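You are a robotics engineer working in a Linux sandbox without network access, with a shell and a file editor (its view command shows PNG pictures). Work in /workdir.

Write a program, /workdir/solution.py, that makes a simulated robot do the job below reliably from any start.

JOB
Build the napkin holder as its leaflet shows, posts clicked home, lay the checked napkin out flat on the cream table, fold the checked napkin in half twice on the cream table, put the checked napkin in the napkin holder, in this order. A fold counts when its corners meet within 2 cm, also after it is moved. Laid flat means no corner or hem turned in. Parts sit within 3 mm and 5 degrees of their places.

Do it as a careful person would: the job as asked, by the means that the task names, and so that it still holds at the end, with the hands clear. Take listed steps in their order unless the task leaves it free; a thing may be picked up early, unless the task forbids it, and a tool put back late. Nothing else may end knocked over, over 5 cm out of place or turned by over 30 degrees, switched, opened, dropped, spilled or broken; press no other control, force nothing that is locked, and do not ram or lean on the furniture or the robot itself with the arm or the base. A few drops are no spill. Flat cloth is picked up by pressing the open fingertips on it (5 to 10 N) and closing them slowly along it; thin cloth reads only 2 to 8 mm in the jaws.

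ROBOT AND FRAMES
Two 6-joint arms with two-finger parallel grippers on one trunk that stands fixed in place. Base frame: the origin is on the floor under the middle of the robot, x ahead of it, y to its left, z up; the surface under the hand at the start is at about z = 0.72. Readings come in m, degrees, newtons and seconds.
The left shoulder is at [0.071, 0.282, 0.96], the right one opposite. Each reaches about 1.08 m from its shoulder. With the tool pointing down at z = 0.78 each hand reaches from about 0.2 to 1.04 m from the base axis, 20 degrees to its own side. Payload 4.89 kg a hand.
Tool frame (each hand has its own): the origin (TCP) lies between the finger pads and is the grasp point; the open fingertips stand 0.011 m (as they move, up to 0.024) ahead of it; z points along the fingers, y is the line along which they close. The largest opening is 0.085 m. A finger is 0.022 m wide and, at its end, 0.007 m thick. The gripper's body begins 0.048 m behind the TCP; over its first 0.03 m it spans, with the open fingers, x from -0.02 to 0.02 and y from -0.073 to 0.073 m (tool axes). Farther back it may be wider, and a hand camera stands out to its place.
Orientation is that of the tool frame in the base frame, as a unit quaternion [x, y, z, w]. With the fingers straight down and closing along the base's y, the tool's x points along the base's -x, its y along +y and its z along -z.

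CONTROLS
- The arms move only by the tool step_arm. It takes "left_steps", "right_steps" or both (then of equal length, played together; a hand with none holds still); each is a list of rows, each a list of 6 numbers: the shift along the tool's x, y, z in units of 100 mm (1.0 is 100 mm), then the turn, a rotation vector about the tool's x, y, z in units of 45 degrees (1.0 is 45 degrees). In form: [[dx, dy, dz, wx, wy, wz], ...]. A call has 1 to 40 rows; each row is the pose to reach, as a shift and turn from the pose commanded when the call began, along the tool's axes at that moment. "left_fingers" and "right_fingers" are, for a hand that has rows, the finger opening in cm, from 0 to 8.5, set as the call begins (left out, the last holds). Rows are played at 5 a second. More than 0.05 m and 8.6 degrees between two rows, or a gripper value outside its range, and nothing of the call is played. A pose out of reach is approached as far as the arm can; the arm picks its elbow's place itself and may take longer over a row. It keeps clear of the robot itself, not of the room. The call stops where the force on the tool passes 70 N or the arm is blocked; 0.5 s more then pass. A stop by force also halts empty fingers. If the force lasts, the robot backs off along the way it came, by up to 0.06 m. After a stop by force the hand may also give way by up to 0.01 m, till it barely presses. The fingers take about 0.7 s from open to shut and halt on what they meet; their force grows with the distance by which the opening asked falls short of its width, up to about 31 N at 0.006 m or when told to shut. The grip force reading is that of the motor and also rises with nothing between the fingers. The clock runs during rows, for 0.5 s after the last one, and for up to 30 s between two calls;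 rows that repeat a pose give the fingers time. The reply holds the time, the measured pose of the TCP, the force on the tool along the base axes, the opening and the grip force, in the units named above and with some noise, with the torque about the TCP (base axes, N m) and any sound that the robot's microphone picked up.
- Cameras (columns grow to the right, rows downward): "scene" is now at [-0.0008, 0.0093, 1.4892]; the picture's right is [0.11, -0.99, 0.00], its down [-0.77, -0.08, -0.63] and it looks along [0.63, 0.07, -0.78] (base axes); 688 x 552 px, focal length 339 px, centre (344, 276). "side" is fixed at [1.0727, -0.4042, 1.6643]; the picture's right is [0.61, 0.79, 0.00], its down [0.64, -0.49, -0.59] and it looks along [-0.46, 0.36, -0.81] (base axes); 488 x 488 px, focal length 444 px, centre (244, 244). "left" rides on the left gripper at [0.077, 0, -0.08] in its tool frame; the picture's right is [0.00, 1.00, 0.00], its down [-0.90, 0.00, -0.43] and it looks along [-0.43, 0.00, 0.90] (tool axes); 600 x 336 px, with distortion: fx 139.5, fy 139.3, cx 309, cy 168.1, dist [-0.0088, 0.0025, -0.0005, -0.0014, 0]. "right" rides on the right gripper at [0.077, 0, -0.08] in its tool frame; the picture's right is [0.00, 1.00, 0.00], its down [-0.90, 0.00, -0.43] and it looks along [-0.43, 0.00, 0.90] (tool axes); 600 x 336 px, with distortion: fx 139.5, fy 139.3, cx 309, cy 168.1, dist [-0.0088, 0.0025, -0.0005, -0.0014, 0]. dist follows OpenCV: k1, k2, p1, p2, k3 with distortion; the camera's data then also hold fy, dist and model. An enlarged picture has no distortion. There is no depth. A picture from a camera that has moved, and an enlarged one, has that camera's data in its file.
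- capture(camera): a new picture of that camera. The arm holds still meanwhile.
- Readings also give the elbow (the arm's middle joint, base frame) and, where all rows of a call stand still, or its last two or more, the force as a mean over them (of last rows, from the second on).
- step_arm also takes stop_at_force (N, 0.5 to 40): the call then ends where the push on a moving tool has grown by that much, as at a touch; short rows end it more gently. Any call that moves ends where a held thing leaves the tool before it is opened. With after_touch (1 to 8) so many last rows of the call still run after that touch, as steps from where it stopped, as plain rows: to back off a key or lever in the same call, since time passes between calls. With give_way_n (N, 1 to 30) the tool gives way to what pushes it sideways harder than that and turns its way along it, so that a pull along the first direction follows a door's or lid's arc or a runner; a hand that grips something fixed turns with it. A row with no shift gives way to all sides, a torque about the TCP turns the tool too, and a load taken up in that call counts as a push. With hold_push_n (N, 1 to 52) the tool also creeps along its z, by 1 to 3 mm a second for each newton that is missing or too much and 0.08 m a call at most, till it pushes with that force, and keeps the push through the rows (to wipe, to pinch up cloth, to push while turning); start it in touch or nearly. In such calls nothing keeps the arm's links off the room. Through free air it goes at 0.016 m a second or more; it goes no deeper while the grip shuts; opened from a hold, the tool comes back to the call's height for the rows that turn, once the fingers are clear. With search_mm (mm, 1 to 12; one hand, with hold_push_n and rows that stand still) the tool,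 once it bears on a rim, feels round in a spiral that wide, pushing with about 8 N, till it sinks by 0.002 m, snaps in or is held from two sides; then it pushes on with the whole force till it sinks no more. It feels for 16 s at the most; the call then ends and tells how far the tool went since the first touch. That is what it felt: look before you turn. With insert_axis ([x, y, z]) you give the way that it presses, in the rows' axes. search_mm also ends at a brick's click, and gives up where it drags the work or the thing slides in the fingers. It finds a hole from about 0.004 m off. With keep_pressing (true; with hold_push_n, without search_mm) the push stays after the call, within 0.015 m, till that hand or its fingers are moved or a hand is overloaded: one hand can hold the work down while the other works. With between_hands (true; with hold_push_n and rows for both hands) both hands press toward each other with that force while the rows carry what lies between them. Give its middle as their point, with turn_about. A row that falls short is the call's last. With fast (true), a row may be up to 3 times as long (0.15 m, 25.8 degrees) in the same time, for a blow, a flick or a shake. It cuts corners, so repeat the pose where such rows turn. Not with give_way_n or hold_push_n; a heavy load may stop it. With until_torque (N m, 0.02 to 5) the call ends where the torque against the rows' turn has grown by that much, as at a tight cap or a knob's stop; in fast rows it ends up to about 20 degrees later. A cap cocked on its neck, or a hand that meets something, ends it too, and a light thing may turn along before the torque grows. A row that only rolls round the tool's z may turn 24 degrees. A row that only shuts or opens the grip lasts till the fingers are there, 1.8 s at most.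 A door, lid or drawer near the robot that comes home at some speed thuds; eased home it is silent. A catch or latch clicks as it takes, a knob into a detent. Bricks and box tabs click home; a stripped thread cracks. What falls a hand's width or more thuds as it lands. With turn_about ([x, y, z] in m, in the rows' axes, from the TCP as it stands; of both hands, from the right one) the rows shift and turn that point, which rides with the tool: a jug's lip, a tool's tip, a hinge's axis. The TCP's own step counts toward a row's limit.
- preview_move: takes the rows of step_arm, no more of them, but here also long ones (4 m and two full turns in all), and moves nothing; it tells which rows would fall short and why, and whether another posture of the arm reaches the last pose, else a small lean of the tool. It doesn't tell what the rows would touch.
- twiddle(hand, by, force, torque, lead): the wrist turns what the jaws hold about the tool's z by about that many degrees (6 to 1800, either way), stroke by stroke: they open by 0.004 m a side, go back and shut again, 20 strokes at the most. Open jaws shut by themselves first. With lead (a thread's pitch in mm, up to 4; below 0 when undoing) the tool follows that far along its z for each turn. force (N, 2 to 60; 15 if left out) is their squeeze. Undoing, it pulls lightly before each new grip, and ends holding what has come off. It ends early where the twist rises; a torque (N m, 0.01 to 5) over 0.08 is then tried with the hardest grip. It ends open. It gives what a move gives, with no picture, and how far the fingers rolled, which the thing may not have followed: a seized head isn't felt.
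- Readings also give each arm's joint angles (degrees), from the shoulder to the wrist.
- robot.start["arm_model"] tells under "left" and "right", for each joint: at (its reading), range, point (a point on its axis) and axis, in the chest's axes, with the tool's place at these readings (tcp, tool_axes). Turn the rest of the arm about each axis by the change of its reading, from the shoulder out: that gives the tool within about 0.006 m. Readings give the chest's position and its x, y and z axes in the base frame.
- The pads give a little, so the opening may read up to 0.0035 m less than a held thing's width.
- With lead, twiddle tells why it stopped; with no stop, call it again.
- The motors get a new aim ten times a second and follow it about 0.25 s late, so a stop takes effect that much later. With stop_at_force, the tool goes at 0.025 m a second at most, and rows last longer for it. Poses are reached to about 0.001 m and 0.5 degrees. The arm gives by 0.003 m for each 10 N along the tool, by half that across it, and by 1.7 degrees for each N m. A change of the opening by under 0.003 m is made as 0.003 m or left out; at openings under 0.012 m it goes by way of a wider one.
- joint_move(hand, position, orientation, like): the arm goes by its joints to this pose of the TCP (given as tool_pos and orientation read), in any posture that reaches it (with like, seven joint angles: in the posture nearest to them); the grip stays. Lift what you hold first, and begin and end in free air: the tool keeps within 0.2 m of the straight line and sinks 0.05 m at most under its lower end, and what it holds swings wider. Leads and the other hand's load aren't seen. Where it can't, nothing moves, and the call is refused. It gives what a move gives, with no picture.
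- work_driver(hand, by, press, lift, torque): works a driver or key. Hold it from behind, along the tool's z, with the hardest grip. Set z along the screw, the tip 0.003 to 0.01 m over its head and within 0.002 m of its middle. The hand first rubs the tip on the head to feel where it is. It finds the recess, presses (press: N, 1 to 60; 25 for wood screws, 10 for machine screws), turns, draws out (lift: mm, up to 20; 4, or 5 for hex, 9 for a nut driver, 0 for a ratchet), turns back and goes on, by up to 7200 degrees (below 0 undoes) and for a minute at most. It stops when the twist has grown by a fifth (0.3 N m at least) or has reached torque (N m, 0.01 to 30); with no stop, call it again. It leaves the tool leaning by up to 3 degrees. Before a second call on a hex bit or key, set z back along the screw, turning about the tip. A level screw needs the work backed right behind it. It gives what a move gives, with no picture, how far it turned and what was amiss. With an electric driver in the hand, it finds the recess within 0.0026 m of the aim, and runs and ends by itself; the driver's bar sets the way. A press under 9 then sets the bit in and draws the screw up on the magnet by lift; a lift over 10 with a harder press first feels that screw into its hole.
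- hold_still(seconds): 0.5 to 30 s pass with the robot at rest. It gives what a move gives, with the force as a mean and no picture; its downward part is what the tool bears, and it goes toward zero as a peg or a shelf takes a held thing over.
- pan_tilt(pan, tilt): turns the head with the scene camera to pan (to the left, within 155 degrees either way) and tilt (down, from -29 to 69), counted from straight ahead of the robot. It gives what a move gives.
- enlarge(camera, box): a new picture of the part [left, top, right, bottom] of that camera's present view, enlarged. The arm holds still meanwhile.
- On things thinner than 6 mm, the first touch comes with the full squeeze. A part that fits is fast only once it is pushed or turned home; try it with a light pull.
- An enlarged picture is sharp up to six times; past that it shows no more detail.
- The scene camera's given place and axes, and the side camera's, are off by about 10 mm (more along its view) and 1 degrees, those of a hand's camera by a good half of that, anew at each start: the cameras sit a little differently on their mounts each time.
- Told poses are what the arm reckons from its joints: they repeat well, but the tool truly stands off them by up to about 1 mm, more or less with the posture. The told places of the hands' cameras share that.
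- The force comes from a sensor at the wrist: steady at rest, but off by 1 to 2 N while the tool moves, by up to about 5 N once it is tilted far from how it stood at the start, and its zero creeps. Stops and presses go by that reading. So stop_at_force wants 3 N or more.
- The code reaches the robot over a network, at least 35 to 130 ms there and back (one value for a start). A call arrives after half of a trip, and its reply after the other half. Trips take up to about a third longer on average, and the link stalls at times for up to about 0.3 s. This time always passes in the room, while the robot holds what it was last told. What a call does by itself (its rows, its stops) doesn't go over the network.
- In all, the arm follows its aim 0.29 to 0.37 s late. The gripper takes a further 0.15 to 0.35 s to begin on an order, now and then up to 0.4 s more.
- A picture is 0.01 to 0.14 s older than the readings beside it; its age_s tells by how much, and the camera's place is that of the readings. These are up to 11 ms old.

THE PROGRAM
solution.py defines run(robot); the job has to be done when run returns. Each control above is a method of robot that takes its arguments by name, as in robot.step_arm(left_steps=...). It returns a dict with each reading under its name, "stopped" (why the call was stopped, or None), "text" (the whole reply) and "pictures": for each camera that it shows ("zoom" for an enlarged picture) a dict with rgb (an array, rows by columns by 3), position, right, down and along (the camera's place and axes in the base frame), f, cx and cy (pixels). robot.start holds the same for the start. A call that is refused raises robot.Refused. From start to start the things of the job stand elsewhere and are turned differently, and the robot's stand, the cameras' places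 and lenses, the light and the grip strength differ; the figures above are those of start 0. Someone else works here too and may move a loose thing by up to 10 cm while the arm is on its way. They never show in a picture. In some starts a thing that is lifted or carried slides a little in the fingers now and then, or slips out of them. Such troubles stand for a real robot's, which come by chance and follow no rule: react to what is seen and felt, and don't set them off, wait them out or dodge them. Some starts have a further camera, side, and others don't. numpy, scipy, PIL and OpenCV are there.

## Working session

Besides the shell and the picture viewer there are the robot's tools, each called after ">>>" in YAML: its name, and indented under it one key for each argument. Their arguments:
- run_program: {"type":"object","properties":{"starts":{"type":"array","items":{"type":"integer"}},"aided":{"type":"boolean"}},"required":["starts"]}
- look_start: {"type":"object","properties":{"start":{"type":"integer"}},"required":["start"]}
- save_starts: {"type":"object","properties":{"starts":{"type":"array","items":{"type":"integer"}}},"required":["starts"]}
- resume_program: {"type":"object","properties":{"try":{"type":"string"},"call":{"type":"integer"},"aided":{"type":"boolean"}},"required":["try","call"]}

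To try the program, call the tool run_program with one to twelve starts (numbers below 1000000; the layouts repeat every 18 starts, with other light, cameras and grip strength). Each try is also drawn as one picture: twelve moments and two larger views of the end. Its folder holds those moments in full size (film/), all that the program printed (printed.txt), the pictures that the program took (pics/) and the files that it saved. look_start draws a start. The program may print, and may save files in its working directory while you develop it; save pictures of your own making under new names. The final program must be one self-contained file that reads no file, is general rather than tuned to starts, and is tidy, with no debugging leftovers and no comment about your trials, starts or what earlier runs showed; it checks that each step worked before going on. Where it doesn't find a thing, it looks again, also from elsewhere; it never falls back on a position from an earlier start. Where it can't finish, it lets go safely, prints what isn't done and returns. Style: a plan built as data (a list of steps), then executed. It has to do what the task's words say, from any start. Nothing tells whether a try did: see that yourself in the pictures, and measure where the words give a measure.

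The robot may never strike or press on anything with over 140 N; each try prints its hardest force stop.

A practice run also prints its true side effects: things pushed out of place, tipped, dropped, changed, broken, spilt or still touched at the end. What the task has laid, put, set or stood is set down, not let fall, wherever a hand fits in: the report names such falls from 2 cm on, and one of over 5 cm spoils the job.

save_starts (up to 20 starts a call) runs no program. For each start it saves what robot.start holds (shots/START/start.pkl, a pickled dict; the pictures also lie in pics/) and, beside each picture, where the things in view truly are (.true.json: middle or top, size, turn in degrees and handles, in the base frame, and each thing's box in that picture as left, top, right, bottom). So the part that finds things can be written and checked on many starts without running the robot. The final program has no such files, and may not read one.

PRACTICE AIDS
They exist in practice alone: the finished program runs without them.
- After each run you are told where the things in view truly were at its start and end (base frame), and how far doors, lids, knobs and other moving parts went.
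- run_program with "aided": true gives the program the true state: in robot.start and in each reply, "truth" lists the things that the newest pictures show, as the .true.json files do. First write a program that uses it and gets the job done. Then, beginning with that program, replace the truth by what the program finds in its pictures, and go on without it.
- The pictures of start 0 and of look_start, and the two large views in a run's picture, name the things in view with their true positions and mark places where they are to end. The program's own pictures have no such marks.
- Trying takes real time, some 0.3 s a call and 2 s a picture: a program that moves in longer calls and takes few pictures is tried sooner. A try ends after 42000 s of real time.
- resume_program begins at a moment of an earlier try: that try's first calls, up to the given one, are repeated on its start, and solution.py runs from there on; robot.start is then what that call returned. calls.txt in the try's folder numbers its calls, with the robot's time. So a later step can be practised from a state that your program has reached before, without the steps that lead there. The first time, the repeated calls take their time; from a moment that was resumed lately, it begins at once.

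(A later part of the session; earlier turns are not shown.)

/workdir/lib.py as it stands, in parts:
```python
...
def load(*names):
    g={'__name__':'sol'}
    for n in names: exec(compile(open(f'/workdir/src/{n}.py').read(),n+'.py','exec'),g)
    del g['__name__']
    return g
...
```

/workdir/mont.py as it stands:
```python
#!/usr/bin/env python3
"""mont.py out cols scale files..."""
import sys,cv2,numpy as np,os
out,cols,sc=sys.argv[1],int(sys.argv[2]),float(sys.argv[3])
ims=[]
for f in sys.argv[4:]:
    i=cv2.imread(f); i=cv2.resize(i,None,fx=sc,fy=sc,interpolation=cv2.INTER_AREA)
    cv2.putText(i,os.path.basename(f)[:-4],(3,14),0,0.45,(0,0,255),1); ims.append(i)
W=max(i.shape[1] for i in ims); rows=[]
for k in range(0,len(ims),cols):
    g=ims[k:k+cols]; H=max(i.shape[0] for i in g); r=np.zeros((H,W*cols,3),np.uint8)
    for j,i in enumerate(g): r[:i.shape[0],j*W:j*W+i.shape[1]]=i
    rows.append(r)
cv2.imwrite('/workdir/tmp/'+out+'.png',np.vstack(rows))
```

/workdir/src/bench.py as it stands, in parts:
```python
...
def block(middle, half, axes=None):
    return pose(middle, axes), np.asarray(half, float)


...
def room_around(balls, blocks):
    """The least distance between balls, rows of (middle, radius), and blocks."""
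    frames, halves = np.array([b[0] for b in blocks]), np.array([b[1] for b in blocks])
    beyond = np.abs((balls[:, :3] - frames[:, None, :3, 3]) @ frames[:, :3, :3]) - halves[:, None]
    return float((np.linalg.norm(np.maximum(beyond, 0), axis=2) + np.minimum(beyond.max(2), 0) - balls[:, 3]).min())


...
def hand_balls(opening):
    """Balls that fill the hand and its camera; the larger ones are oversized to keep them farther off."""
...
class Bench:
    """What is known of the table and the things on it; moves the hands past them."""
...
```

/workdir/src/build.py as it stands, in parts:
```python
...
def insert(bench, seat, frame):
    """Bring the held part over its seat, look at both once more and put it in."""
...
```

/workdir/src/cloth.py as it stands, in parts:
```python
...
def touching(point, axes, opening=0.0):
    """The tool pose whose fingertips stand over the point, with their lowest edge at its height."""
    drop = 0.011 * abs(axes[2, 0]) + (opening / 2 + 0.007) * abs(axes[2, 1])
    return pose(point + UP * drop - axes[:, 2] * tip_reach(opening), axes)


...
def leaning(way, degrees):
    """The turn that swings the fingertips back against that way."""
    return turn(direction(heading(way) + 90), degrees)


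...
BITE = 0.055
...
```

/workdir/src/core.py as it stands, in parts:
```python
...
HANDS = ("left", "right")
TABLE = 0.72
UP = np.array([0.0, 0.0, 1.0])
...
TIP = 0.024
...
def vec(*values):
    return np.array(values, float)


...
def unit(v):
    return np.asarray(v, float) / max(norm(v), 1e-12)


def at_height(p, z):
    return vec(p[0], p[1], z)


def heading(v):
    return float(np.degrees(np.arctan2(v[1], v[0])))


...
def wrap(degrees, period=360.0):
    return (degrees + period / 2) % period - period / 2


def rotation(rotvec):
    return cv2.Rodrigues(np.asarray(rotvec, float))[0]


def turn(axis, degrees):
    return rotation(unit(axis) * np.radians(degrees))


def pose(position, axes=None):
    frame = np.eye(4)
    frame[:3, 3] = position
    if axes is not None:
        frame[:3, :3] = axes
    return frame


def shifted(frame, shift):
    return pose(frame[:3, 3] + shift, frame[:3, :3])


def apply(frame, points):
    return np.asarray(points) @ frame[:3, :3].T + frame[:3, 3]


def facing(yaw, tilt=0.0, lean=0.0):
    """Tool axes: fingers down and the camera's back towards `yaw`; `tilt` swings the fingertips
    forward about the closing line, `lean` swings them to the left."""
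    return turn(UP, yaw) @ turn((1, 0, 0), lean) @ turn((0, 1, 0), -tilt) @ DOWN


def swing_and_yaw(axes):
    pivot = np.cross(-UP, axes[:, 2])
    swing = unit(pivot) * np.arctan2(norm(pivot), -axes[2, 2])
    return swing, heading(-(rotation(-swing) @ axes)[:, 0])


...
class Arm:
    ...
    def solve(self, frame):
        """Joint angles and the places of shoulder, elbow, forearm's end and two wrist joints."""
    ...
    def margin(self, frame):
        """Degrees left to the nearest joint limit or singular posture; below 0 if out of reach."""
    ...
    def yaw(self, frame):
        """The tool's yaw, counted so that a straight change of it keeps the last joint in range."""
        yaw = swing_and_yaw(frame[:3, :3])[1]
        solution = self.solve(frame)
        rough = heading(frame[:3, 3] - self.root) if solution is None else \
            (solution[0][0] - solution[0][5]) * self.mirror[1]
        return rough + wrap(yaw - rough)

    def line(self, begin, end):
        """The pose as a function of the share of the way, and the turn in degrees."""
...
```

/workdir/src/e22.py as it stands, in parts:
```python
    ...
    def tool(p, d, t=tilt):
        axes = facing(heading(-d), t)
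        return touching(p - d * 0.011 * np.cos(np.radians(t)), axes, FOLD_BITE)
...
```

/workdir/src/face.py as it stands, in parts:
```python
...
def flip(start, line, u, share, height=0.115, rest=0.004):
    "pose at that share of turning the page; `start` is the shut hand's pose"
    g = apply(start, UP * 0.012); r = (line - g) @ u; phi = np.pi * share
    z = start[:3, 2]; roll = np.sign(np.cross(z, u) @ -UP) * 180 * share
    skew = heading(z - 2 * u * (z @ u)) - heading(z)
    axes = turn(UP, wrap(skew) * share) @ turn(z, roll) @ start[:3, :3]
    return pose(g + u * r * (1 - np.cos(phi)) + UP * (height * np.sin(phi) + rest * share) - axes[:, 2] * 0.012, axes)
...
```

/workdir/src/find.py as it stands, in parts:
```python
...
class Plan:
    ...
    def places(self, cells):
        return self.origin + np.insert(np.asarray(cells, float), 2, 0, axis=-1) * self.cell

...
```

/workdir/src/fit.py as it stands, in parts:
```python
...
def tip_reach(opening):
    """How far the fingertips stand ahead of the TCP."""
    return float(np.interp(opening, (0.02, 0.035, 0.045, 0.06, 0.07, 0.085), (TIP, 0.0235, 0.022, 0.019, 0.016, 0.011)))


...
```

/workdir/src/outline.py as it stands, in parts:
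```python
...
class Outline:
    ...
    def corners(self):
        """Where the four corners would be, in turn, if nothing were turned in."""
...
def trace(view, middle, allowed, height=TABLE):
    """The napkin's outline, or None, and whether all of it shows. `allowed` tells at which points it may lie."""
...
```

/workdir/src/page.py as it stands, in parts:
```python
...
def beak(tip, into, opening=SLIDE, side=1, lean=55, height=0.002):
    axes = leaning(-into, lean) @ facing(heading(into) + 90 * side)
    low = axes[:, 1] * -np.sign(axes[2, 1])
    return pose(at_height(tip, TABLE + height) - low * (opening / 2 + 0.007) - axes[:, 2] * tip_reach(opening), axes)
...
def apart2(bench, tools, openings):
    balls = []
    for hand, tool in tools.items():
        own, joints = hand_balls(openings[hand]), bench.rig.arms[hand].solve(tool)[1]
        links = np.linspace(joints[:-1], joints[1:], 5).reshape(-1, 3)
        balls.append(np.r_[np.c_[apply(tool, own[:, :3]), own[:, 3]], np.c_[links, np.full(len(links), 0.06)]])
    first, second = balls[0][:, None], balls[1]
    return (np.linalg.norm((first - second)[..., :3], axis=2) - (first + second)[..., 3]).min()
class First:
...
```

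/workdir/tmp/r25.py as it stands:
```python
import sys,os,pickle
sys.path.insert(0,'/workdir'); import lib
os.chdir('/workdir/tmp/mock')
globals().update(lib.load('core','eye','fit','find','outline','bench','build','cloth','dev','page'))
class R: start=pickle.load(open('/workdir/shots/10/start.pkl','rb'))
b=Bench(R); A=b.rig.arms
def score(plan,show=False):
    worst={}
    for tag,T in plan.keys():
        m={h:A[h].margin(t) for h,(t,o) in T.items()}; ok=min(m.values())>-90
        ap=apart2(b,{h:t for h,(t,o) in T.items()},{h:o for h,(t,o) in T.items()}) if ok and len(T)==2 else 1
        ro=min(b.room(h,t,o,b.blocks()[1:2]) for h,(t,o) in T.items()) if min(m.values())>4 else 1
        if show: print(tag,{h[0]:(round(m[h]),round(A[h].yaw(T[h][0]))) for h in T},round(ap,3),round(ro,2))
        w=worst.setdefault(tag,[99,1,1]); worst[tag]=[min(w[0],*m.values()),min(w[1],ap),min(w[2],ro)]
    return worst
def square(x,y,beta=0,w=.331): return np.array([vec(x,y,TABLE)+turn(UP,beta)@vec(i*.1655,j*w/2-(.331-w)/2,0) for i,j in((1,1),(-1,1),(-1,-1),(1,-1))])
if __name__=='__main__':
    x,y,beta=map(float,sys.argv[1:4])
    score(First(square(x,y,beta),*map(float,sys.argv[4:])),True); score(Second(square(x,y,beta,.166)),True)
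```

View /workdir/tmp/out.png

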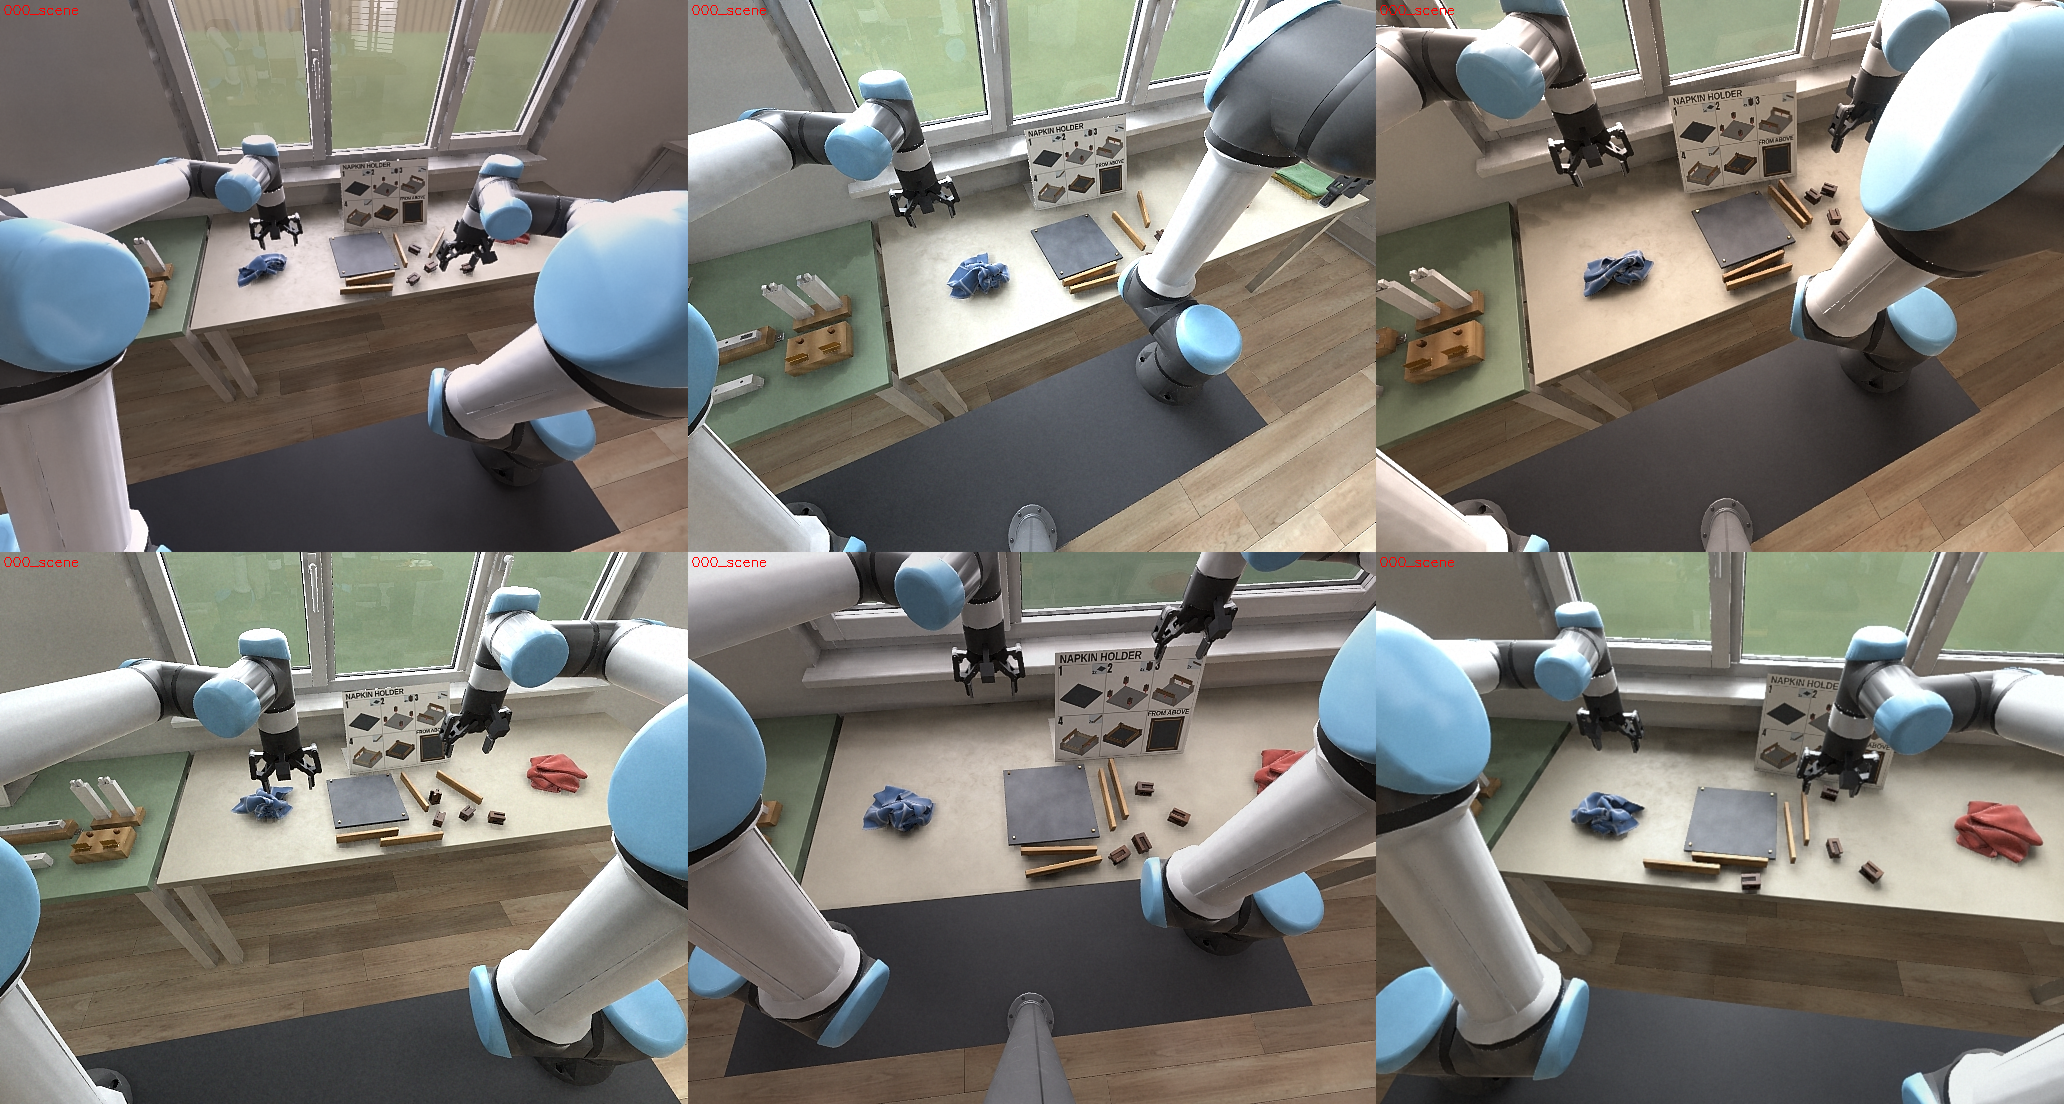

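```bash
cd /workdir && cat > tmp/r27.py <<'E'
import sys; sys.path.insert(0,'/workdir/tmp')
from r25 import *
def ymin(x,rise,skew,beta=0):
    ok=[]
    for y in np.arange(-.3,.3,.01):
        p=First(square(x,y,beta),rise,20,skew)
        m=min(A['left'].margin(t) for t in p.flip['left'][9::2])
        if m>8: ok.append(y)
    return round(min(ok),2) if ok else None
for rise,skew in ((0,45),(25,45),(0,60),(25,60),(0,75),(25,75),(0,90),(25,90),(45,75)):
    print(rise,skew,[ymin(x,rise,skew) for x in (.53,.58,.63,.7,.77,.82)])
# lateral extent below z=.92 of the entering left hand
for lean in (55,45):
  for skew in (0,20,45,60,75):
    into=turn(UP,skew)@vec(0,-1,0); T=beak(vec(.7,.16,TABLE),into,.04,1,lean)
    bl=hand_balls(.04).copy(); bl[:,:3]=apply(T,bl[:,:3]); bl=np.r_[bl,np.c_[A['left'].solve(T)[1][2:],np.full(3,.075)]]
    low=bl[bl[:,2]-bl[:,3]<.92]
    print(lean,skew,round((low[:,1]+low[:,3]).max()-.16,3),np.round(A['left'].solve(T)[1][2:]-vec(.7,.16,0),2).tolist())
E
python3 tmp/r27.py
```

```text
0 45 [np.float64(-0.06), np.float64(-0.02), np.float64(0.01), np.float64(0.08), np.float64(0.18), np.float64(0.26)]
25 45 [np.float64(-0.14), np.float64(-0.1), np.float64(-0.06), np.float64(0.01), np.float64(0.09), np.float64(0.17)]
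0 60 [np.float64(-0.12), np.float64(-0.08), np.float64(-0.04), np.float64(0.02), np.float64(0.11), np.float64(0.19)]
25 60 [np.float64(-0.19), np.float64(-0.15), np.float64(-0.11), np.float64(-0.05), np.float64(0.03), np.float64(0.1)]
0 75 [np.float64(-0.17), np.float64(-0.13), np.float64(-0.1), np.float64(-0.03), np.float64(0.05), np.float64(0.12)]
25 75 [np.float64(-0.22), np.float64(-0.19), np.float64(-0.15), np.float64(-0.09), np.float64(-0.01), np.float64(0.05)]
0 90 [np.float64(-0.21), np.float64(-0.18), np.float64(-0.14), np.float64(-0.08), np.float64(0.0), np.float64(0.07)]
25 90 [np.float64(-0.25), np.float64(-0.22), np.float64(-0.18), np.float64(-0.12), np.float64(-0.04), np.float64(0.02)]
45 75 [np.float64(-0.26), np.float64(-0.22), np.float64(-0.19), np.float64(-0.13), np.float64(-0.05), np.float64(0.02)]
55 0 0.398 [[-0.11, 0.32, 0.91], [-0.1, 0.19, 0.91], [0.0, 0.2, 0.9]]
55 20 0.387 [[-0.18, 0.31, 0.86], [-0.16, 0.18, 0.86], [-0.07, 0.19, 0.9]]
55 45 0.349 [[-0.22, 0.27, 0.83], [-0.21, 0.14, 0.83], [-0.14, 0.14, 0.9]]
55 60 0.313 [[-0.23, 0.24, 0.82], [-0.24, 0.1, 0.82], [-0.17, 0.1, 0.9]]
55 75 0.269 [[-0.23, 0.19, 0.81], [-0.25, 0.06, 0.81], [-0.19, 0.05, 0.9]]
45 0 0.37 [[-0.11, 0.3, 0.93], [-0.1, 0.16, 0.93], [0.0, 0.17, 0.93]]
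45 20 0.362 [[-0.16, 0.29, 0.9], [-0.15, 0.15, 0.9], [-0.06, 0.16, 0.93]]
45 45 0.329 [[-0.2, 0.25, 0.87], [-0.2, 0.12, 0.87], [-0.12, 0.12, 0.93]]
45 60 0.299 [[-0.21, 0.22, 0.86], [-0.22, 0.09, 0.86], [-0.15, 0.08, 0.93]]
45 75 0.262 [[-0.21, 0.19, 0.86], [-0.23, 0.06, 0.86], [-0.16, 0.04, 0.93]]
```

```bash
cd /workdir
python3 - <<'E'
import pickle,numpy as np,cv2
s=pickle.load(open('/workdir/shots/7/start.pkl','rb'))
ims=[]
for cam in ('scene','side','left','right'):
    p=s['pictures'][cam]; print(cam,np.round(p['position'],3),np.round(p['along'],2),p['f'],p['rgb'].shape)
    im=cv2.resize(p['rgb'][:,:,::-1],None,fx=1.5,fy=1.5,interpolation=cv2.INTER_CUBIC)
    def px(P):
        d=np.array(P)-p['position']; z=d@p['along']; return (int(1.5*(p['cx']+p['f']*(d@p['right'])/z)),int(1.5*(p['cy']+p['f']*(d@p['down'])/z)))
    for (x,z),c in (((.875,.72),(0,0,255)),((.77,.9),(0,255,0)),((.80,.85),(255,0,0)),((.80,.95),(0,255,255))):
        if all((np.array([x,y,z])-p['position'])@p['along']>.05 for y in (-.1,.5)): cv2.line(im,px((x,-.1,z)),px((x,.5,z)),c,1)
    cv2.imwrite(f'/workdir/tmp/v_{cam}.png',im)
E
./mont.py out 2 1.0 tmp/v_scene.png tmp/v_side.png tmp/v_left.png tmp/v_right.png
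```

```text
scene [-0.017 -0.007  1.473] [ 0.45 -0.05 -0.89] 298.5 (552, 688, 3)
side [ 0.133 -0.732  1.686] [ 0.3   0.5  -0.81] 438.0 (488, 488, 3)
left [0.483 0.023 1.104] [ 0.43 -0.   -0.9 ] 139.5 (336, 600, 3)
right [ 0.494 -0.388  1.155] [ 0.43 -0.   -0.9 ] 139.5 (336, 600, 3)
```

View /workdir/tmp/out.png

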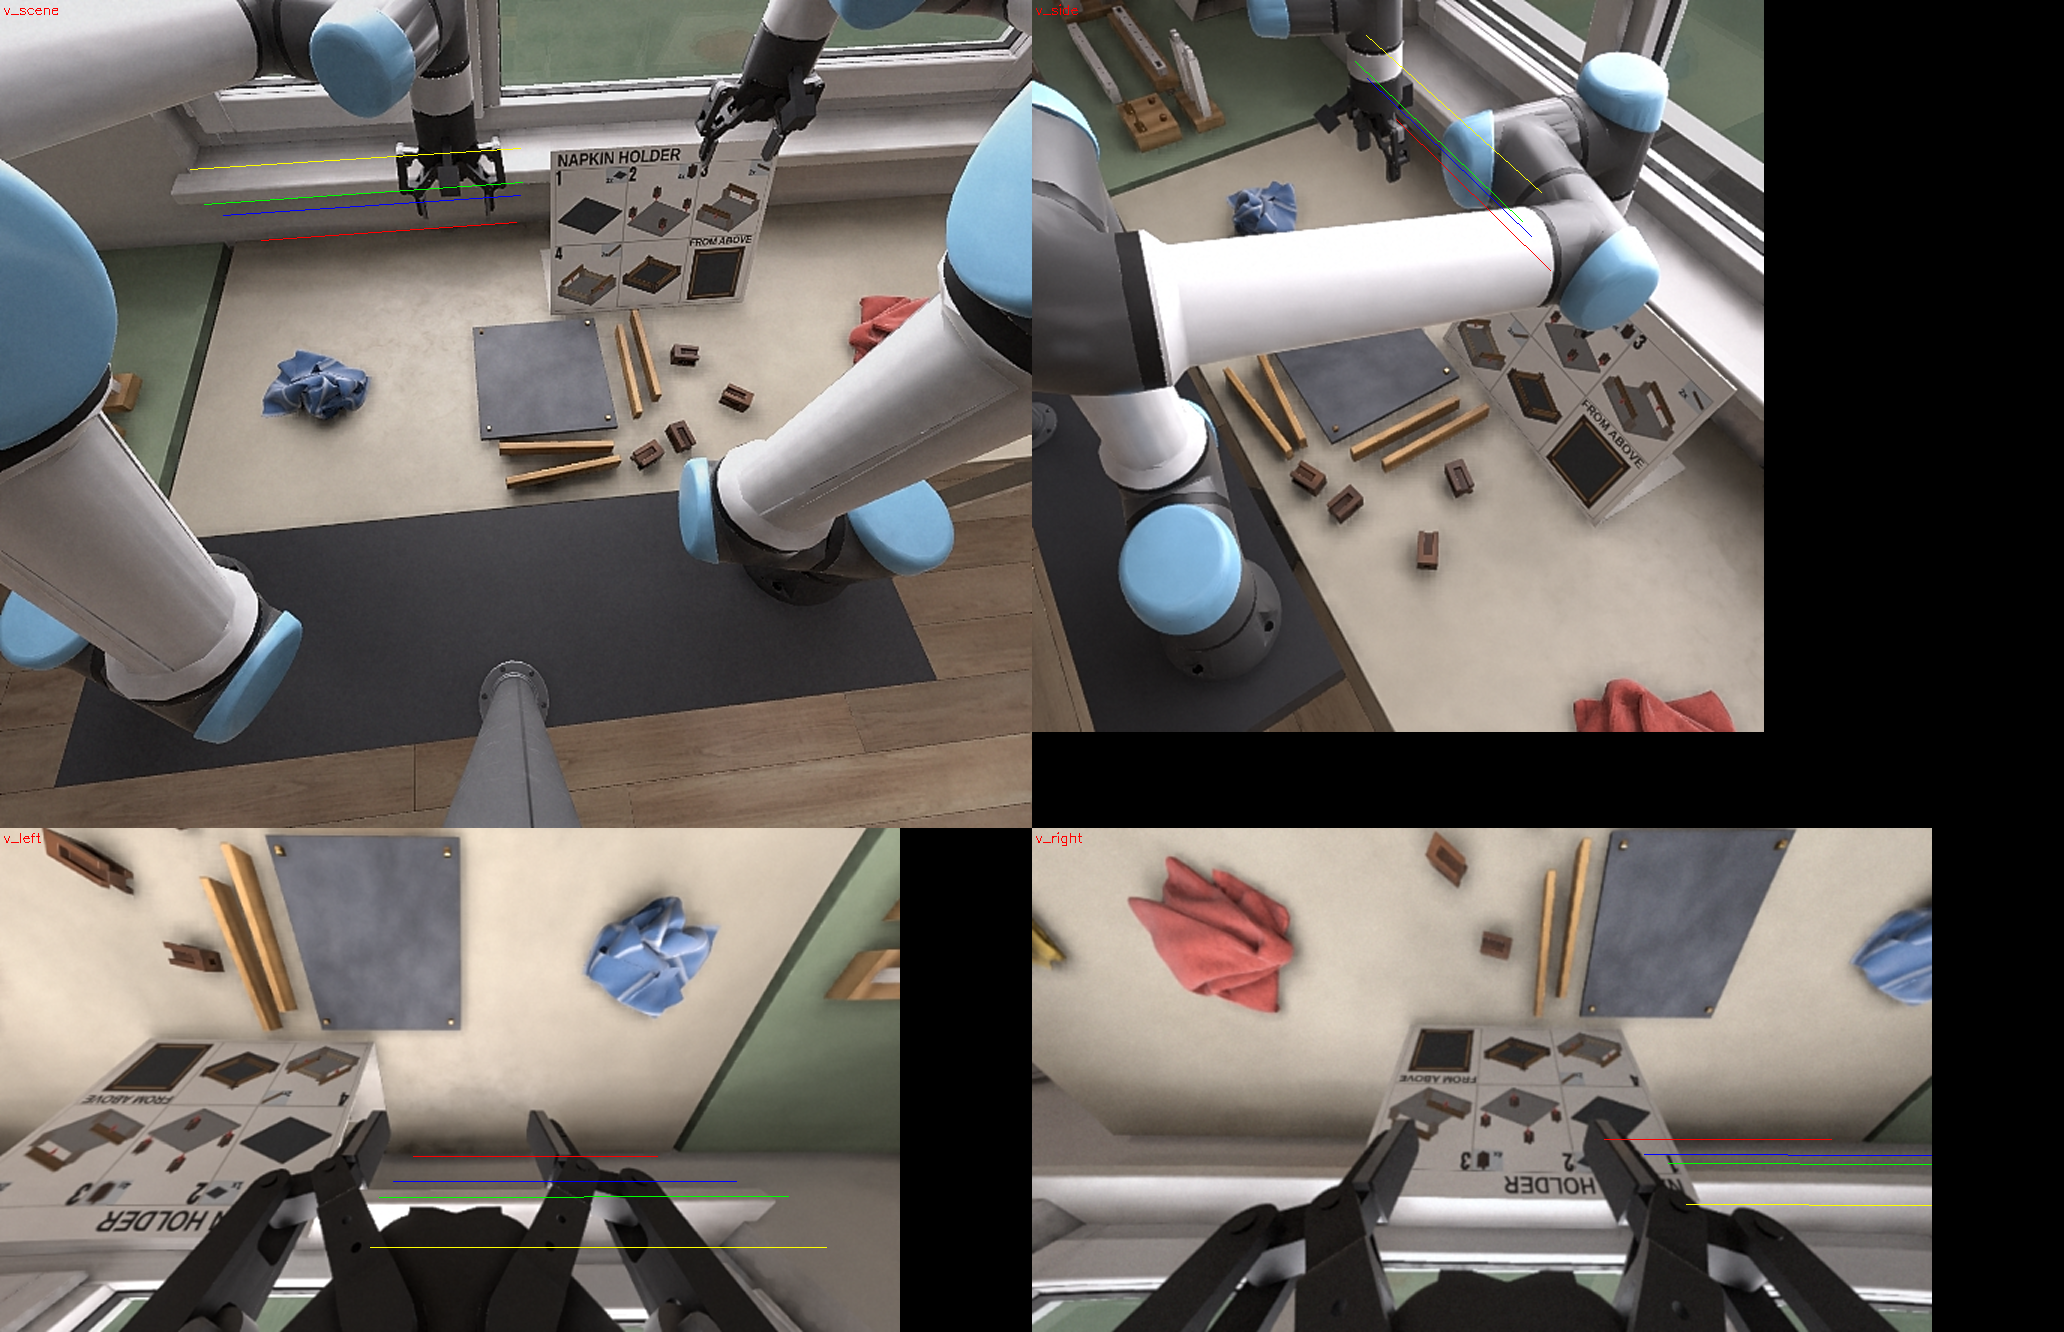

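```bash
cd /workdir
grep -n "def inside" -A12 src/*.py | head -30; grep -n "def tip_reach" -A5 src/*.py; grep -n "def find_table" -A40 src/find.py | head -70; grep -n "def pull_holder" -A32 src/build.py; grep -n "def check_holder" -A22 src/build.py; grep -n "bench.table\|bench.back" src/build.py
```

```text
src/find.py:120:def inside(outline, points):
src/find.py-121-    """How far the points lie inside a convex outline that runs anticlockwise."""
src/find.py-122-    sides = np.roll(outline, -1, 0) - outline
src/find.py-123-    inward = np.cross(UP, sides / np.linalg.norm(sides, axis=1, keepdims=True))
src/find.py-124-    return ((np.asarray(points)[..., None, :] - outline) * inward).sum(-1).min(-1)
src/find.py-125-
src/find.py-126-
src/find.py-127-LYING, FLAT = turn((0, 1, 0), 90), turn((1, 0, 0), 90)
src/find.py-128-RESTS = {POST: [(LYING, range(yaw, yaw + 45, 9)) for yaw in (0, 45, 90, 135)] + [(np.eye(3), range(0, 90, 9))],
src/find.py-129-         SLAT: [(np.eye(3), range(0, 180, 3)), (FLAT, range(0, 180, 3))]}
src/find.py-130-END_FOR_END = pose(vec(0, 0, 0), turn((1, 0, 0), 180))
src/find.py-131-
src/find.py-132-
src/cl0.py:49:def tip_reach(o):
src/cl0.py-50-    return float(np.interp(o, [0, .02, .035, .045, .06, .07, .08, .085], [.024, .0242, .0235, .022, .019, .016, .0128, .011]))
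src/cl0.py-51-def pinch(rig, frames, opening=0.06, push=6, rows=4):
src/cl0.py-52-    tcp = {h: shifted(F, -F[:3, 2] * tip_reach(opening)) for h, F in frames.items()}
src/cl0.py-53-    rig.follow({h: [shifted(F, UP * 0.09), shifted(F, UP * 0.007)] for h, F in tcp.items()}, fingers=opening)
src/cl0.py-54-    rig.stay(list(frames), 5, hold_push_n=push)
--
src/fit.py:142:def tip_reach(opening):
src/fit.py-143-    """How far the fingertips stand ahead of the TCP."""
src/fit.py-144-    return float(np.interp(opening, (0.02, 0.035, 0.045, 0.06, 0.07, 0.085), (TIP, 0.0235, 0.022, 0.019, 0.016, 0.011)))
src/fit.py-145-
src/fit.py-146-
src/fit.py-147-@functools.cache
106:def find_table(view, holder):
107-    """The corners, anticlockwise, of the part of the table top that reaches to just behind the plate."""
108-    plan = Plan(holder[:3, 3], 0.9, 0.005)
109-    bare = ndimage.binary_opening(plan.draw(view, colour_maps(view)["table"]) > 0.5, iterations=3)
110-    bare[int(plan.cells(holder[:3, 3] + 0.32)[0]):] = False
111-    labels, _ = ndimage.label(bare)
112-    near = np.linalg.norm(plan.grid() - holder[:3, 3], axis=2) < 0.22
113-    cells = np.argwhere(np.isin(labels, labels[near & bare])).astype(np.float32)
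114-    if len(cells) < 1000:
115-        raise Trouble("the table does not show")
116-    box = cv2.boxPoints(cv2.minAreaRect(cells))
117-    return plan.places(cv2.convexHull(box)[:, 0])
118-
119-
120-def inside(outline, points):
121-    """How far the points lie inside a convex outline that runs anticlockwise."""
122-    sides = np.roll(outline, -1, 0) - outline
123-    inward = np.cross(UP, sides / np.linalg.norm(sides, axis=1, keepdims=True))
124-    return ((np.asarray(points)[..., None, :] - outline) * inward).sum(-1).min(-1)
125-
126-
127-LYING, FLAT = turn((0, 1, 0), 90), turn((1, 0, 0), 90)
128-RESTS = {POST: [(LYING, range(yaw, yaw + 45, 9)) for yaw in (0, 45, 90, 135)] + [(np.eye(3), range(0, 90, 9))],
129-         SLAT: [(np.eye(3), range(0, 180, 3)), (FLAT, range(0, 180, 3))]}
130-END_FOR_END = pose(vec(0, 0, 0), turn((1, 0, 0), 180))
131-
132-
133-def find_parts(view, shape, places, count, others=()):
134-    """Up to `count` parts of that shape resting on the places, as (frame, share of edges that match)."""
135-    mask, found = colour_maps(view)[shape], []
136-
137-    def erase(thing, frame):
138-        outline = cv2.convexHull(view.project(apply(frame, thing.corners)).clip(-1e4, 1e4).astype(np.int32))
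139-        cv2.fillConvexPoly(mask, outline, 0.15)
140-
141-    for thing, frame in others:
142-        if thing is shape:
143-            erase(thing, frame)
144-    for _ in range(count + 2):
145-        places = places[lookup(view, mask, places + UP * 0.01, 0) > 0.4]
146-        fits = []
346:def pull_holder(bench, seat, shift):
347-    """Slide the holder by the middle of one of its slats."""
348-    check_holder(bench)
349-    frame = bench.holder @ SEATS[seat]
350-    blocks = bench.blocks()[:3]
351-    cost, hand, grip, tool, _ = best_leg(*[{key: hold for key, hold in holds(bench, SLAT, place, blocks).items() if key[1].centred}
352-                                           for place in (frame, shifted(frame, shift))])
353-    if cost == np.inf:
354-        raise Trouble("no hand reaches the holder's side")
355-    bench.take_over(hand)
356-    bench.travel(hand, shifted(tool, UP * 0.06), fingers=grip.width + PLAY)
357-    close_on(bench, hand, grip, tool)
358-    start = bench.rig.place(hand)
359-    bench.rig.nudge(hand, shift, speed=0.06)
360-    bench.holder = shifted(bench.holder, at_height(bench.rig.place(hand) - start, 0))
361-    let_go(bench, hand, grip)
362-    check_holder(bench)
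363-    press_home(bench, seat)
364-
365-
366-def fit_part(bench, seat):
367-    """Carry a part to the seat, with new grips on the way if need be, and press it home."""
368-    shape = POST if seat[0] == "post" else SLAT
369-    for _ in range(7):
370-        if seat in bench.fitted:
371-            return press_home(bench, seat)
372-        goal = bench.holder @ SEATS[seat]
373-        ease = min((cost for cost, _ in holds(bench, shape, goal, bench.blocks()).values()), default=np.inf)
374-        leeway = inside(bench.table, apply(bench.holder, SLAB.corners)).min() - 0.02
375-        if ease > 1.2 and NEAR_SLAT in bench.fitted and leeway > 0.03:
376-            pull_holder(bench, NEAR_SLAT, -bench.holder[:3, 0] * min(leeway, 0.15))
377-            continue
378-        options = [(route(bench, part, goal), part) for part in bench.loose if part.shape is shape]
86:def check_holder(bench, hand=None):
87-    """Look at the holder from above, and search for it if it has been moved."""
88-    for _ in range(2):
89-        view = bench.view(hand or bench.nearer_hand(bench.holder[:3, 3]), holder_box(bench), 0.36)
90-        if track_holder(bench, [view], 0.02):
91-            return view
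92-        locate_plate(bench)
93-    raise Trouble("the holder does not show clearly")
94-
95-
96-@functools.cache
97-def holder_shape(seats):
98-    boxes = list(PLATE.boxes)
99-    for seat in seats:
100-        frame, shape = SEATS[seat], POST if seat[0] == "post" else SLAT
101-        boxes += list(np.c_[apply(frame, shape.boxes[:, :3]), shape.boxes[:, 3:] @ np.abs(frame[:3, :3]).T])
102-    return Shape(boxes)
103-
104-
105-def take_stock(bench):
106-    """Find the holder and all loose parts anew, from as many places as it takes."""
107-    bench.loose = []
108-    check_holder(bench, "right")
49:    bench.back = bench.holder[0, 3] + SLAB.half[0] + 0.02
54:    bench.table = find_table(view, bench.holder)
57:    heap = heap[inside(bench.table, heap) > 0]
61:    note('table', bench.table, 'heap', bench.heap and (bench.heap[0][:3, 3], bench.heap[1]))
125:    bench.back = max([bench.back] + [apply(part.frame, part.shape.corners)[:, 0].max() + 0.02 for part in bench.loose])
374:        leeway = inside(bench.table, apply(bench.holder, SLAB.corners)).min() - 0.02
```

```bash
cd /workdir && cat > src/fold.py <<'E'


# ---------------------------------------------------------------- leaning hands that hold the cloth by its faces

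Jaw = collections.namedtuple("Jaw", "tip into side roll", defaults=(0,))
LEAN, GAPE = 47, 0.046


def jaw_pose(jaw, opening=0.0, height=0.002, rise=np.eye(3)):
    """The pose of a hand that leans low over the table and points along `into`, with its lower fingertip at `tip`.
    Its camera is on its right for side 1 and on its left for side -1, and `roll` turns it underneath."""
    axes = rise @ leaning(-jaw.into, LEAN) @ facing(heading(jaw.into) + jaw.side * (90 - jaw.roll))
    tip = at_height(jaw.tip, TABLE + height + 0.011 * abs(axes[2, 0]))
    return pose(tip + axes[:, 1] * np.sign(axes[2, 1]) * (opening / 2 + 0.007) - axes[:, 2] * tip_reach(opening), axes)


def page_turn(jaw, corner, target, way, rest, rise=0.0, count=20):
    """Poses that turn the held corner over onto the target, like a book's page; `rise` leaves the hand steeper."""
    def mirrored(v):
        return v - 2 * way * (v @ way)

    start = jaw_pose(jaw)
    end = jaw_pose(Jaw(target + mirrored(jaw.tip - corner), mirrored(jaw.into), -jaw.side), 0, rest, leaning(way, -rise))
    (swing, yaw), (last_swing, last_yaw) = (swing_and_yaw(tool[:3, :3]) for tool in (start, end))
    turned = -2 * wrap(heading(jaw.into) - heading(way))
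    turned += wrap(last_yaw - yaw - turned)
    first, last = (apply(tool, UP * TIP) for tool in (start, end))
    stops = []
    for share in np.arange(3, count + 1) / count:
        axes = rotation(swing + share * (last_swing - swing)) @ facing(yaw + share * turned)
        tip = first + (last - first) * (1 - np.cos(np.pi * share)) / 2 + UP * 0.115 * np.sin(np.pi * share)
        stops.append(pose(tip - axes[:, 2] * TIP, axes))
    return stops


def in_turn(corners, sense):
    """The corners in the order near left, far left, far right, near right; for sense -1 left and right change places."""
    spread = corners - corners.mean(0)
    return [at_height(corners[np.argmax(spread @ vec(x, y * sense, 0))], TABLE) for x, y in ((-1, 1), (1, 1), (1, -1), (-1, -1))]


class FirstFold:
    """The poses for folding the napkin sideways: to the right for sense 1, to the left for sense -1."""

    def __init__(self, corners, sense, skew):
        self.near, self.far = HANDS[::-sense]
        self.sense, self.corners = sense, in_turn(corners, sense)
        A, B, C, D = self.corners
        self.way, self.away = way, away = unit(D + C - A - B), unit(B + C - A - D)
        along, up = unit(D - A), unit(B - A)
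        self.pinch = touching(A + along * 0.07 + up * 0.014, facing(heading(along) + 90 * sense), BITE)
        self.drag = along * BITE / 2
        self.raised = jaw_pose(Jaw(A + along * 0.106 + up * 0.014, along, sense), 0, 0.042)
        self.entry = [jaw_pose(Jaw(A + along * 0.132 + up * depth, up, sense), GAPE) for depth in (-0.035, 0.026)]
        self.near_jaw = Jaw(A + along * 0.018 + up * 0.026, up, sense)
        self.lifted = shifted(jaw_pose(self.near_jaw), UP * 0.055 + up * 0.01)
        self.far_jaw = Jaw(B + turn(UP, skew * sense) @ along * 0.02 + (along * 0.011 - up * 0.017), turn(UP, skew * sense) @ along, sense)
        self.trace = [jaw_pose(Jaw(A + up * gone + along * depth, turn(UP, share * skew * sense) @ along, sense), GAPE)
                      for gone, depth, share in ((0.066, -0.035, 0), (0.066, 0.028, 0), (0.15, 0.028, 0), (0.25, 0.025, 0.7))]
        self.trace.append(jaw_pose(self.far_jaw, GAPE))
        self.turn = {self.near: page_turn(self.near_jaw, A, D, way, 0.006),
                     self.far: page_turn(self.far_jaw, B, C, way, 0.006, 25)}

    def moments(self):
        near, far = self.near, self.far
        return ([{far: self.pinch}] + [{far: self.raised, near: tool} for tool in self.entry]
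                + [{near: self.lifted, far: tool} for tool in self.trace]
                + [{hand: self.turn[hand][k] for hand in HANDS} for k in range(1, 18, 4)])


class SecondFold:
    """The poses for folding the halved napkin away from the robot; for sense 1 its fold is on the left."""

    def __init__(self, corners, sense):
        self.tracer, self.holder = HANDS[::-sense]
        self.sense, self.corners = sense, in_turn(corners, sense)
        M, N, Q, P = self.corners
        self.way = way = unit(N + Q - M - P)
        along, up = unit(P - M), unit(N - M)
        self.pinch = touching(M + up * 0.022 + along * 0.008, facing(heading(along) + 90 * sense), 0.044)
        self.drag = along * 0.021
        self.fold_jaw = Jaw(M + up * 0.022 + along * 0.025, along, sense)
        self.raised = jaw_pose(self.fold_jaw, 0, 0.04)
        self.trace = [jaw_pose(Jaw(M + along * 0.047 + up * depth, up, sense), GAPE) for depth in (-0.04, 0.028)]
        pivot = P + (up - along) * 0.018
        jaws = [Jaw(pivot + turn(UP, angle * sense) @ up * 0.012, turn(UP, angle * sense) @ up, sense, max(0, angle - 45) * 0.6)
                for angle in np.linspace(0, 90, 7)]
        self.trace += [jaw_pose(jaw, GAPE) for jaw in jaws]
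        self.open_jaw = jaws[-1]
        self.turn = {self.holder: page_turn(self.fold_jaw, M, N, way, 0.012),
                     self.tracer: page_turn(self.open_jaw, P, Q, way, 0.008)}

    def moments(self):
        return ([{self.holder: self.pinch}] + [{self.holder: self.raised, self.tracer: tool} for tool in self.trace[::2]]
                + [{hand: self.turn[hand][k] for hand in HANDS} for k in range(1, 18, 4)])
E
cat > tmp/r28.py <<'E'
import sys,os,pickle
sys.path.insert(0,'/workdir'); import lib
os.chdir('/workdir/tmp/mock')
G=lib.load('core','eye','fit','find','outline','bench','build','cloth','dev','page','fold'); globals().update(G)
class R: start=pickle.load(open('/workdir/shots/10/start.pkl','rb'))
b=Bench(R); A=b.rig.arms
BASES={0:(.67,.046),1:(.79,.045),2:(.84,.045),3:(.69,.045),4:(.59,-.355),5:(.74,-.005),6:(.64,-.105),7:(.44,-.105),8:(.69,-.055),9:(.49,.145),10:(.84,-.305),11:(.84,-.205),13:(.89,.045),14:(.59,-.455),15:(.84,-.055),16:(.54,-.005)}
def blocks(bx,by,hy):
    return dict(pole=block((-0.2, 0, 0.5), (0.3, 0.1, 0.9)),plat=block((-0.1,0,0.4),(0.28,0.7,0.4)),left=block((1,by+.78+1,.42),(1-(bx-.245),1,.5)),sill=block((bx+.33+1,0,1.83),(1,3,1)),
      holder=block((bx,hy,.75),(.127,.127,.03)),leaf=block(vec(bx+.147,by+.06-2,TABLE)+turn((0,1,0),30)[:,0],(1,2,.33),turn((0,1,0),30)))
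def room(h,t,bl):
    balls=hand_balls(.04).copy(); balls[:,:3]=apply(t,balls[:,:3]); balls=np.r_[balls,np.c_[A[h].solve(t)[1][2:],np.full(3,.065)]]
    r={k:room_around(balls,[v]) for k,v in bl.items()}; k=min(r,key=r.get); return r[k],k
def score(plan,bl,show=False):
    w=[(99,''),(1,''),(1,'')]
    for i,T in enumerate(plan.moments()):
        m={h:A[h].margin(t) for h,t in T.items()}; ok=min(m.values())>-90
        ap=apart2(b,T,{h:.046 if abs(t[2,3])<.775 else 0 for h,t in T.items()}) if ok and len(T)==2 else 1
        ro=min(room(h,t,bl) for h,t in T.items()) if ok else (1,'')
        if show: print(i,{h[0]:(round(m[h]),round(A[h].yaw(T[h]))) for h in T},round(ap,3),round(ro[0],3),ro[1])
        w=[min(w[0],(round(min(m.values())),f'{i}{min(m,key=m.get)[0]}')),min(w[1],(round(ap,3),str(i))),min(w[2],(round(ro[0],3),f'{i}{ro[1]}'))]
    return w
def square(x,y,beta=0,half=0): 
    return np.array([vec(x,y,TABLE)+turn(UP,beta)@vec(i*.1655,(j*.1655 if not half else (0 if j==half else -half*.1655)),0) for i,j in((1,1),(-1,1),(-1,-1),(1,-1))])
def both(L,x,y,sense,skew,show=False,beta=0):
    bx,by=BASES[L]; bl=blocks(bx,by,min(by,y-.45))
    return [min(a,(c[0],'II'+c[1])) for a,c in zip(score(FirstFold(square(x,y,beta),sense,skew),bl,show),score(SecondFold(square(x,y,beta,sense),sense),bl,show))]
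def q(w): return min(w[0][0]/10,w[1][0]/.004,w[2][0]/.01+1)
if __name__=='__main__':
  if len(sys.argv)>1: print(both(int(sys.argv[1]),*map(float,sys.argv[2:4]),int(sys.argv[4]),float(sys.argv[5]),True))
  else:
    for L,(bx,by) in BASES.items():
      for sense in (1,-1):
        res=[]
        for x in np.arange(max(.56,bx-.245+.18),max(min(bx+.15,.7),bx-.245+.181),.04):
          for y in np.arange(by,by+.3,.04):
            for skew in (60,):
              w=both(L,x,y,sense,skew); res.append((min(w[0][0]/10,w[2][0]/.01+1),round(x,2),round(y,2),skew,w))
        res.sort(key=lambda r:-r[0]); print(L,sense,len([r for r in res if r[0]>.6]),str(res[0][1:]).replace('np.float64',''))
E
python3 tmp/r28.py 0 .62 .1 1 60; time python3 tmp/r28.py
```

```text
0 {'l': (34, 0)} 1 0.181 plat
1 {'l': (24, 0), 'r': (32, 90)} 0.008 0.012 plat
2 {'l': (24, 0), 'r': (34, 90)} 0.011 0.039 plat
3 {'r': (31, 90), 'l': (28, 0)} 0.019 0.073 plat
4 {'r': (31, 90), 'l': (25, 0)} 0.005 0.073 plat
5 {'r': (31, 90), 'l': (25, 0)} 0.029 0.073 plat
6 {'r': (31, 90), 'l': (32, 42)} 0.032 0.073 plat
7 {'r': (31, 90), 'l': (46, 60)} 0.044 0.073 plat
8 {'l': (53, 38), 'r': (31, 54)} 0.061 0.079 plat
9 {'l': (62, 16), 'r': (33, 18)} 0.066 0.077 pole
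10 {'l': (65, -7), 'r': (36, -18)} 0.053 0.072 pole
11 {'l': (56, -29), 'r': (37, -54)} 0.038 0.057 leaf
12 {'l': (50, -51), 'r': (36, -90)} 0.031 0.006 plat
0 {'l': (45, 0)} 1 0.189 plat
1 {'l': (23, 0), 'r': (34, 90)} 0.013 0.006 plat
2 {'l': (23, 0), 'r': (37, 90)} 0.092 0.029 plat
3 {'l': (23, 0), 'r': (31, 120)} 0.083 0.041 plat
4 {'l': (23, 0), 'r': (30, 141)} 0.07 0.064 holder
5 {'l': (23, 0), 'r': (24, 153)} 0.064 0.072 holder
6 {'l': (23, 36), 'r': (24, 122)} 0.088 0.048 holder
7 {'l': (23, 72), 'r': (23, 92)} 0.087 0.066 holder
8 {'l': (23, 108), 'r': (23, 61)} 0.087 0.077 holder
9 {'l': (23, 144), 'r': (23, 31)} 0.089 0.075 leaf
10 {'l': (-2, -180), 'r': (23, 0)} 0.066 0.025 leaf
[(-2, 'II10l'), (np.float64(0.005), '4'), (0.006, '12plat')]
0 1 4 ((0.6), (0.29), 60, [(15, 'II10l'), ((-0.022), '1'), (0.012, '12plat')])
0 -1 0 ((0.6), (0.05), 60, [(8, 'II5l'), ((0.005), '4'), (-0.014, '12plat')])
1 1 1 ((0.73), (0.24), 60, [(8, 'II10l'), ((0.005), '4'), (0.037, '12leaf')])
1 -1 0 ((0.73), (0.04), 60, [(-90, '12r'), ((0.005), '4'), (0.008, '7holder')])
2 1 0 ((0.77), (0.2), 60, [(3, 'II10l'), ((0.005), '4'), (0.036, '12leaf')])
2 -1 0 ((0.77), (0.04), 60, [(-90, '11r'), ((0.005), '4'), (0.008, '7holder')])
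3 1 4 ((0.62), (0.28), 60, [(14, 'II10l'), ((-0.002), '1'), (0.019, 'II1plat')])
3 -1 0 ((0.62), (0.04), 60, [(8, 'II5l'), ((0.005), '4'), (-0.004, 'II1plat')])
4 1 0 ((0.6), (-0.16), 60, [(0, 'II9l'), ((0.005), '4'), (-0.024, '12plat')])
4 -1 0 ((0.6), (-0.12), 60, [(-4, 'II10r'), ((0.005), '4'), (-0.004, '12plat')])
5 1 3 ((0.68), (0.28), 60, [(12, 'II10l'), ((0.005), '4'), (0.039, 'II1plat')])
5 -1 2 ((0.68), (0.04), 60, [(12, 'II10r'), ((0.005), '4'), (0.008, '7holder')])
6 1 1 ((0.62), (0.01), 60, [(7, 'II10l'), ((0.005), '4'), (-0.003, '12plat')])
6 -1 0 ((0.62), (0.05), 60, [(6, 'II5l'), ((0.005), '4'), (-0.008, '12plat')])
7 1 0 ((0.56), (0.18), 60, [(2, 'II10l'), ((-0.03), '3'), (-0.09, 'II10leaf')])
7 -1 0 ((0.56), (0.13), 60, [(-4, '12l'), ((0.005), '4'), (-0.051, 'II10leaf')])
8 1 4 ((0.66), (-0.02), 60, [(10, 'II10l'), ((0.005), '4'), (0.001, '12leaf')])
8 -1 2 ((0.62), (-0.02), 60, [(7, 'II10r'), ((0.005), '4'), (0.0, 'II1plat')])
9 1 0 ((0.56), (0.31), 60, [(15, '0l'), ((-0.066), '1'), (-0.067, 'II10leaf')])
9 -1 0 ((0.56), (0.22), 60, [(-90, '12l'), ((0.005), '4'), (-0.089, '7leaf')])
10 1 0 ((0.77), (-0.3), 60, [(-90, '10l'), ((0.005), '4'), (0.049, 'II6holder')])
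10 -1 0 ((0.77), (-0.19), 60, [(1, 'II10r'), ((0.005), '4'), (0.008, 'II10leaf')])
11 1 0 ((0.77), (0.04), 60, [(3, 'II10l'), ((0.005), '4'), (0.009, '3left')])
11 -1 0 ((0.77), (-0.2), 60, [(3, 'II10r'), ((0.005), '4'), (0.008, 'II10leaf')])
13 1 0 ((0.82), (0.04), 60, [(-90, '12l'), ((0.005), '4'), (0.049, 'II6holder')])
13 -1 0 ((0.82), (0.04), 60, [(-90, '11r'), ((0.005), '4'), (0.009, '7holder')])
14 1 0 ((0.56), (-0.18), 60, [(-15, '12r'), ((0.005), '4'), (-0.083, '3left')])
14 -1 1 ((0.56), (-0.3), 60, [(16, '0r'), ((-0.066), '1'), (-0.002, '7leaf')])
15 1 0 ((0.77), (0.02), 60, [(2, '12l'), ((0.005), '4'), (0.036, '12leaf')])
15 -1 0 ((0.77), (-0.06), 60, [(1, 'II10r'), ((0.005), '4'), (0.008, 'II10leaf')])
16 1 0 ((0.56), (0.24), 60, [(10, 'II10l'), ((-0.052), '3'), (-0.023, 'II10leaf')])
16 -1 0 ((0.56), (0.16), 60, [(-9, '12l'), ((0.005), '4'), (-0.039, '7leaf')])
real	0m16.542s
user	0m16.521s
sys	0m0.040s
```

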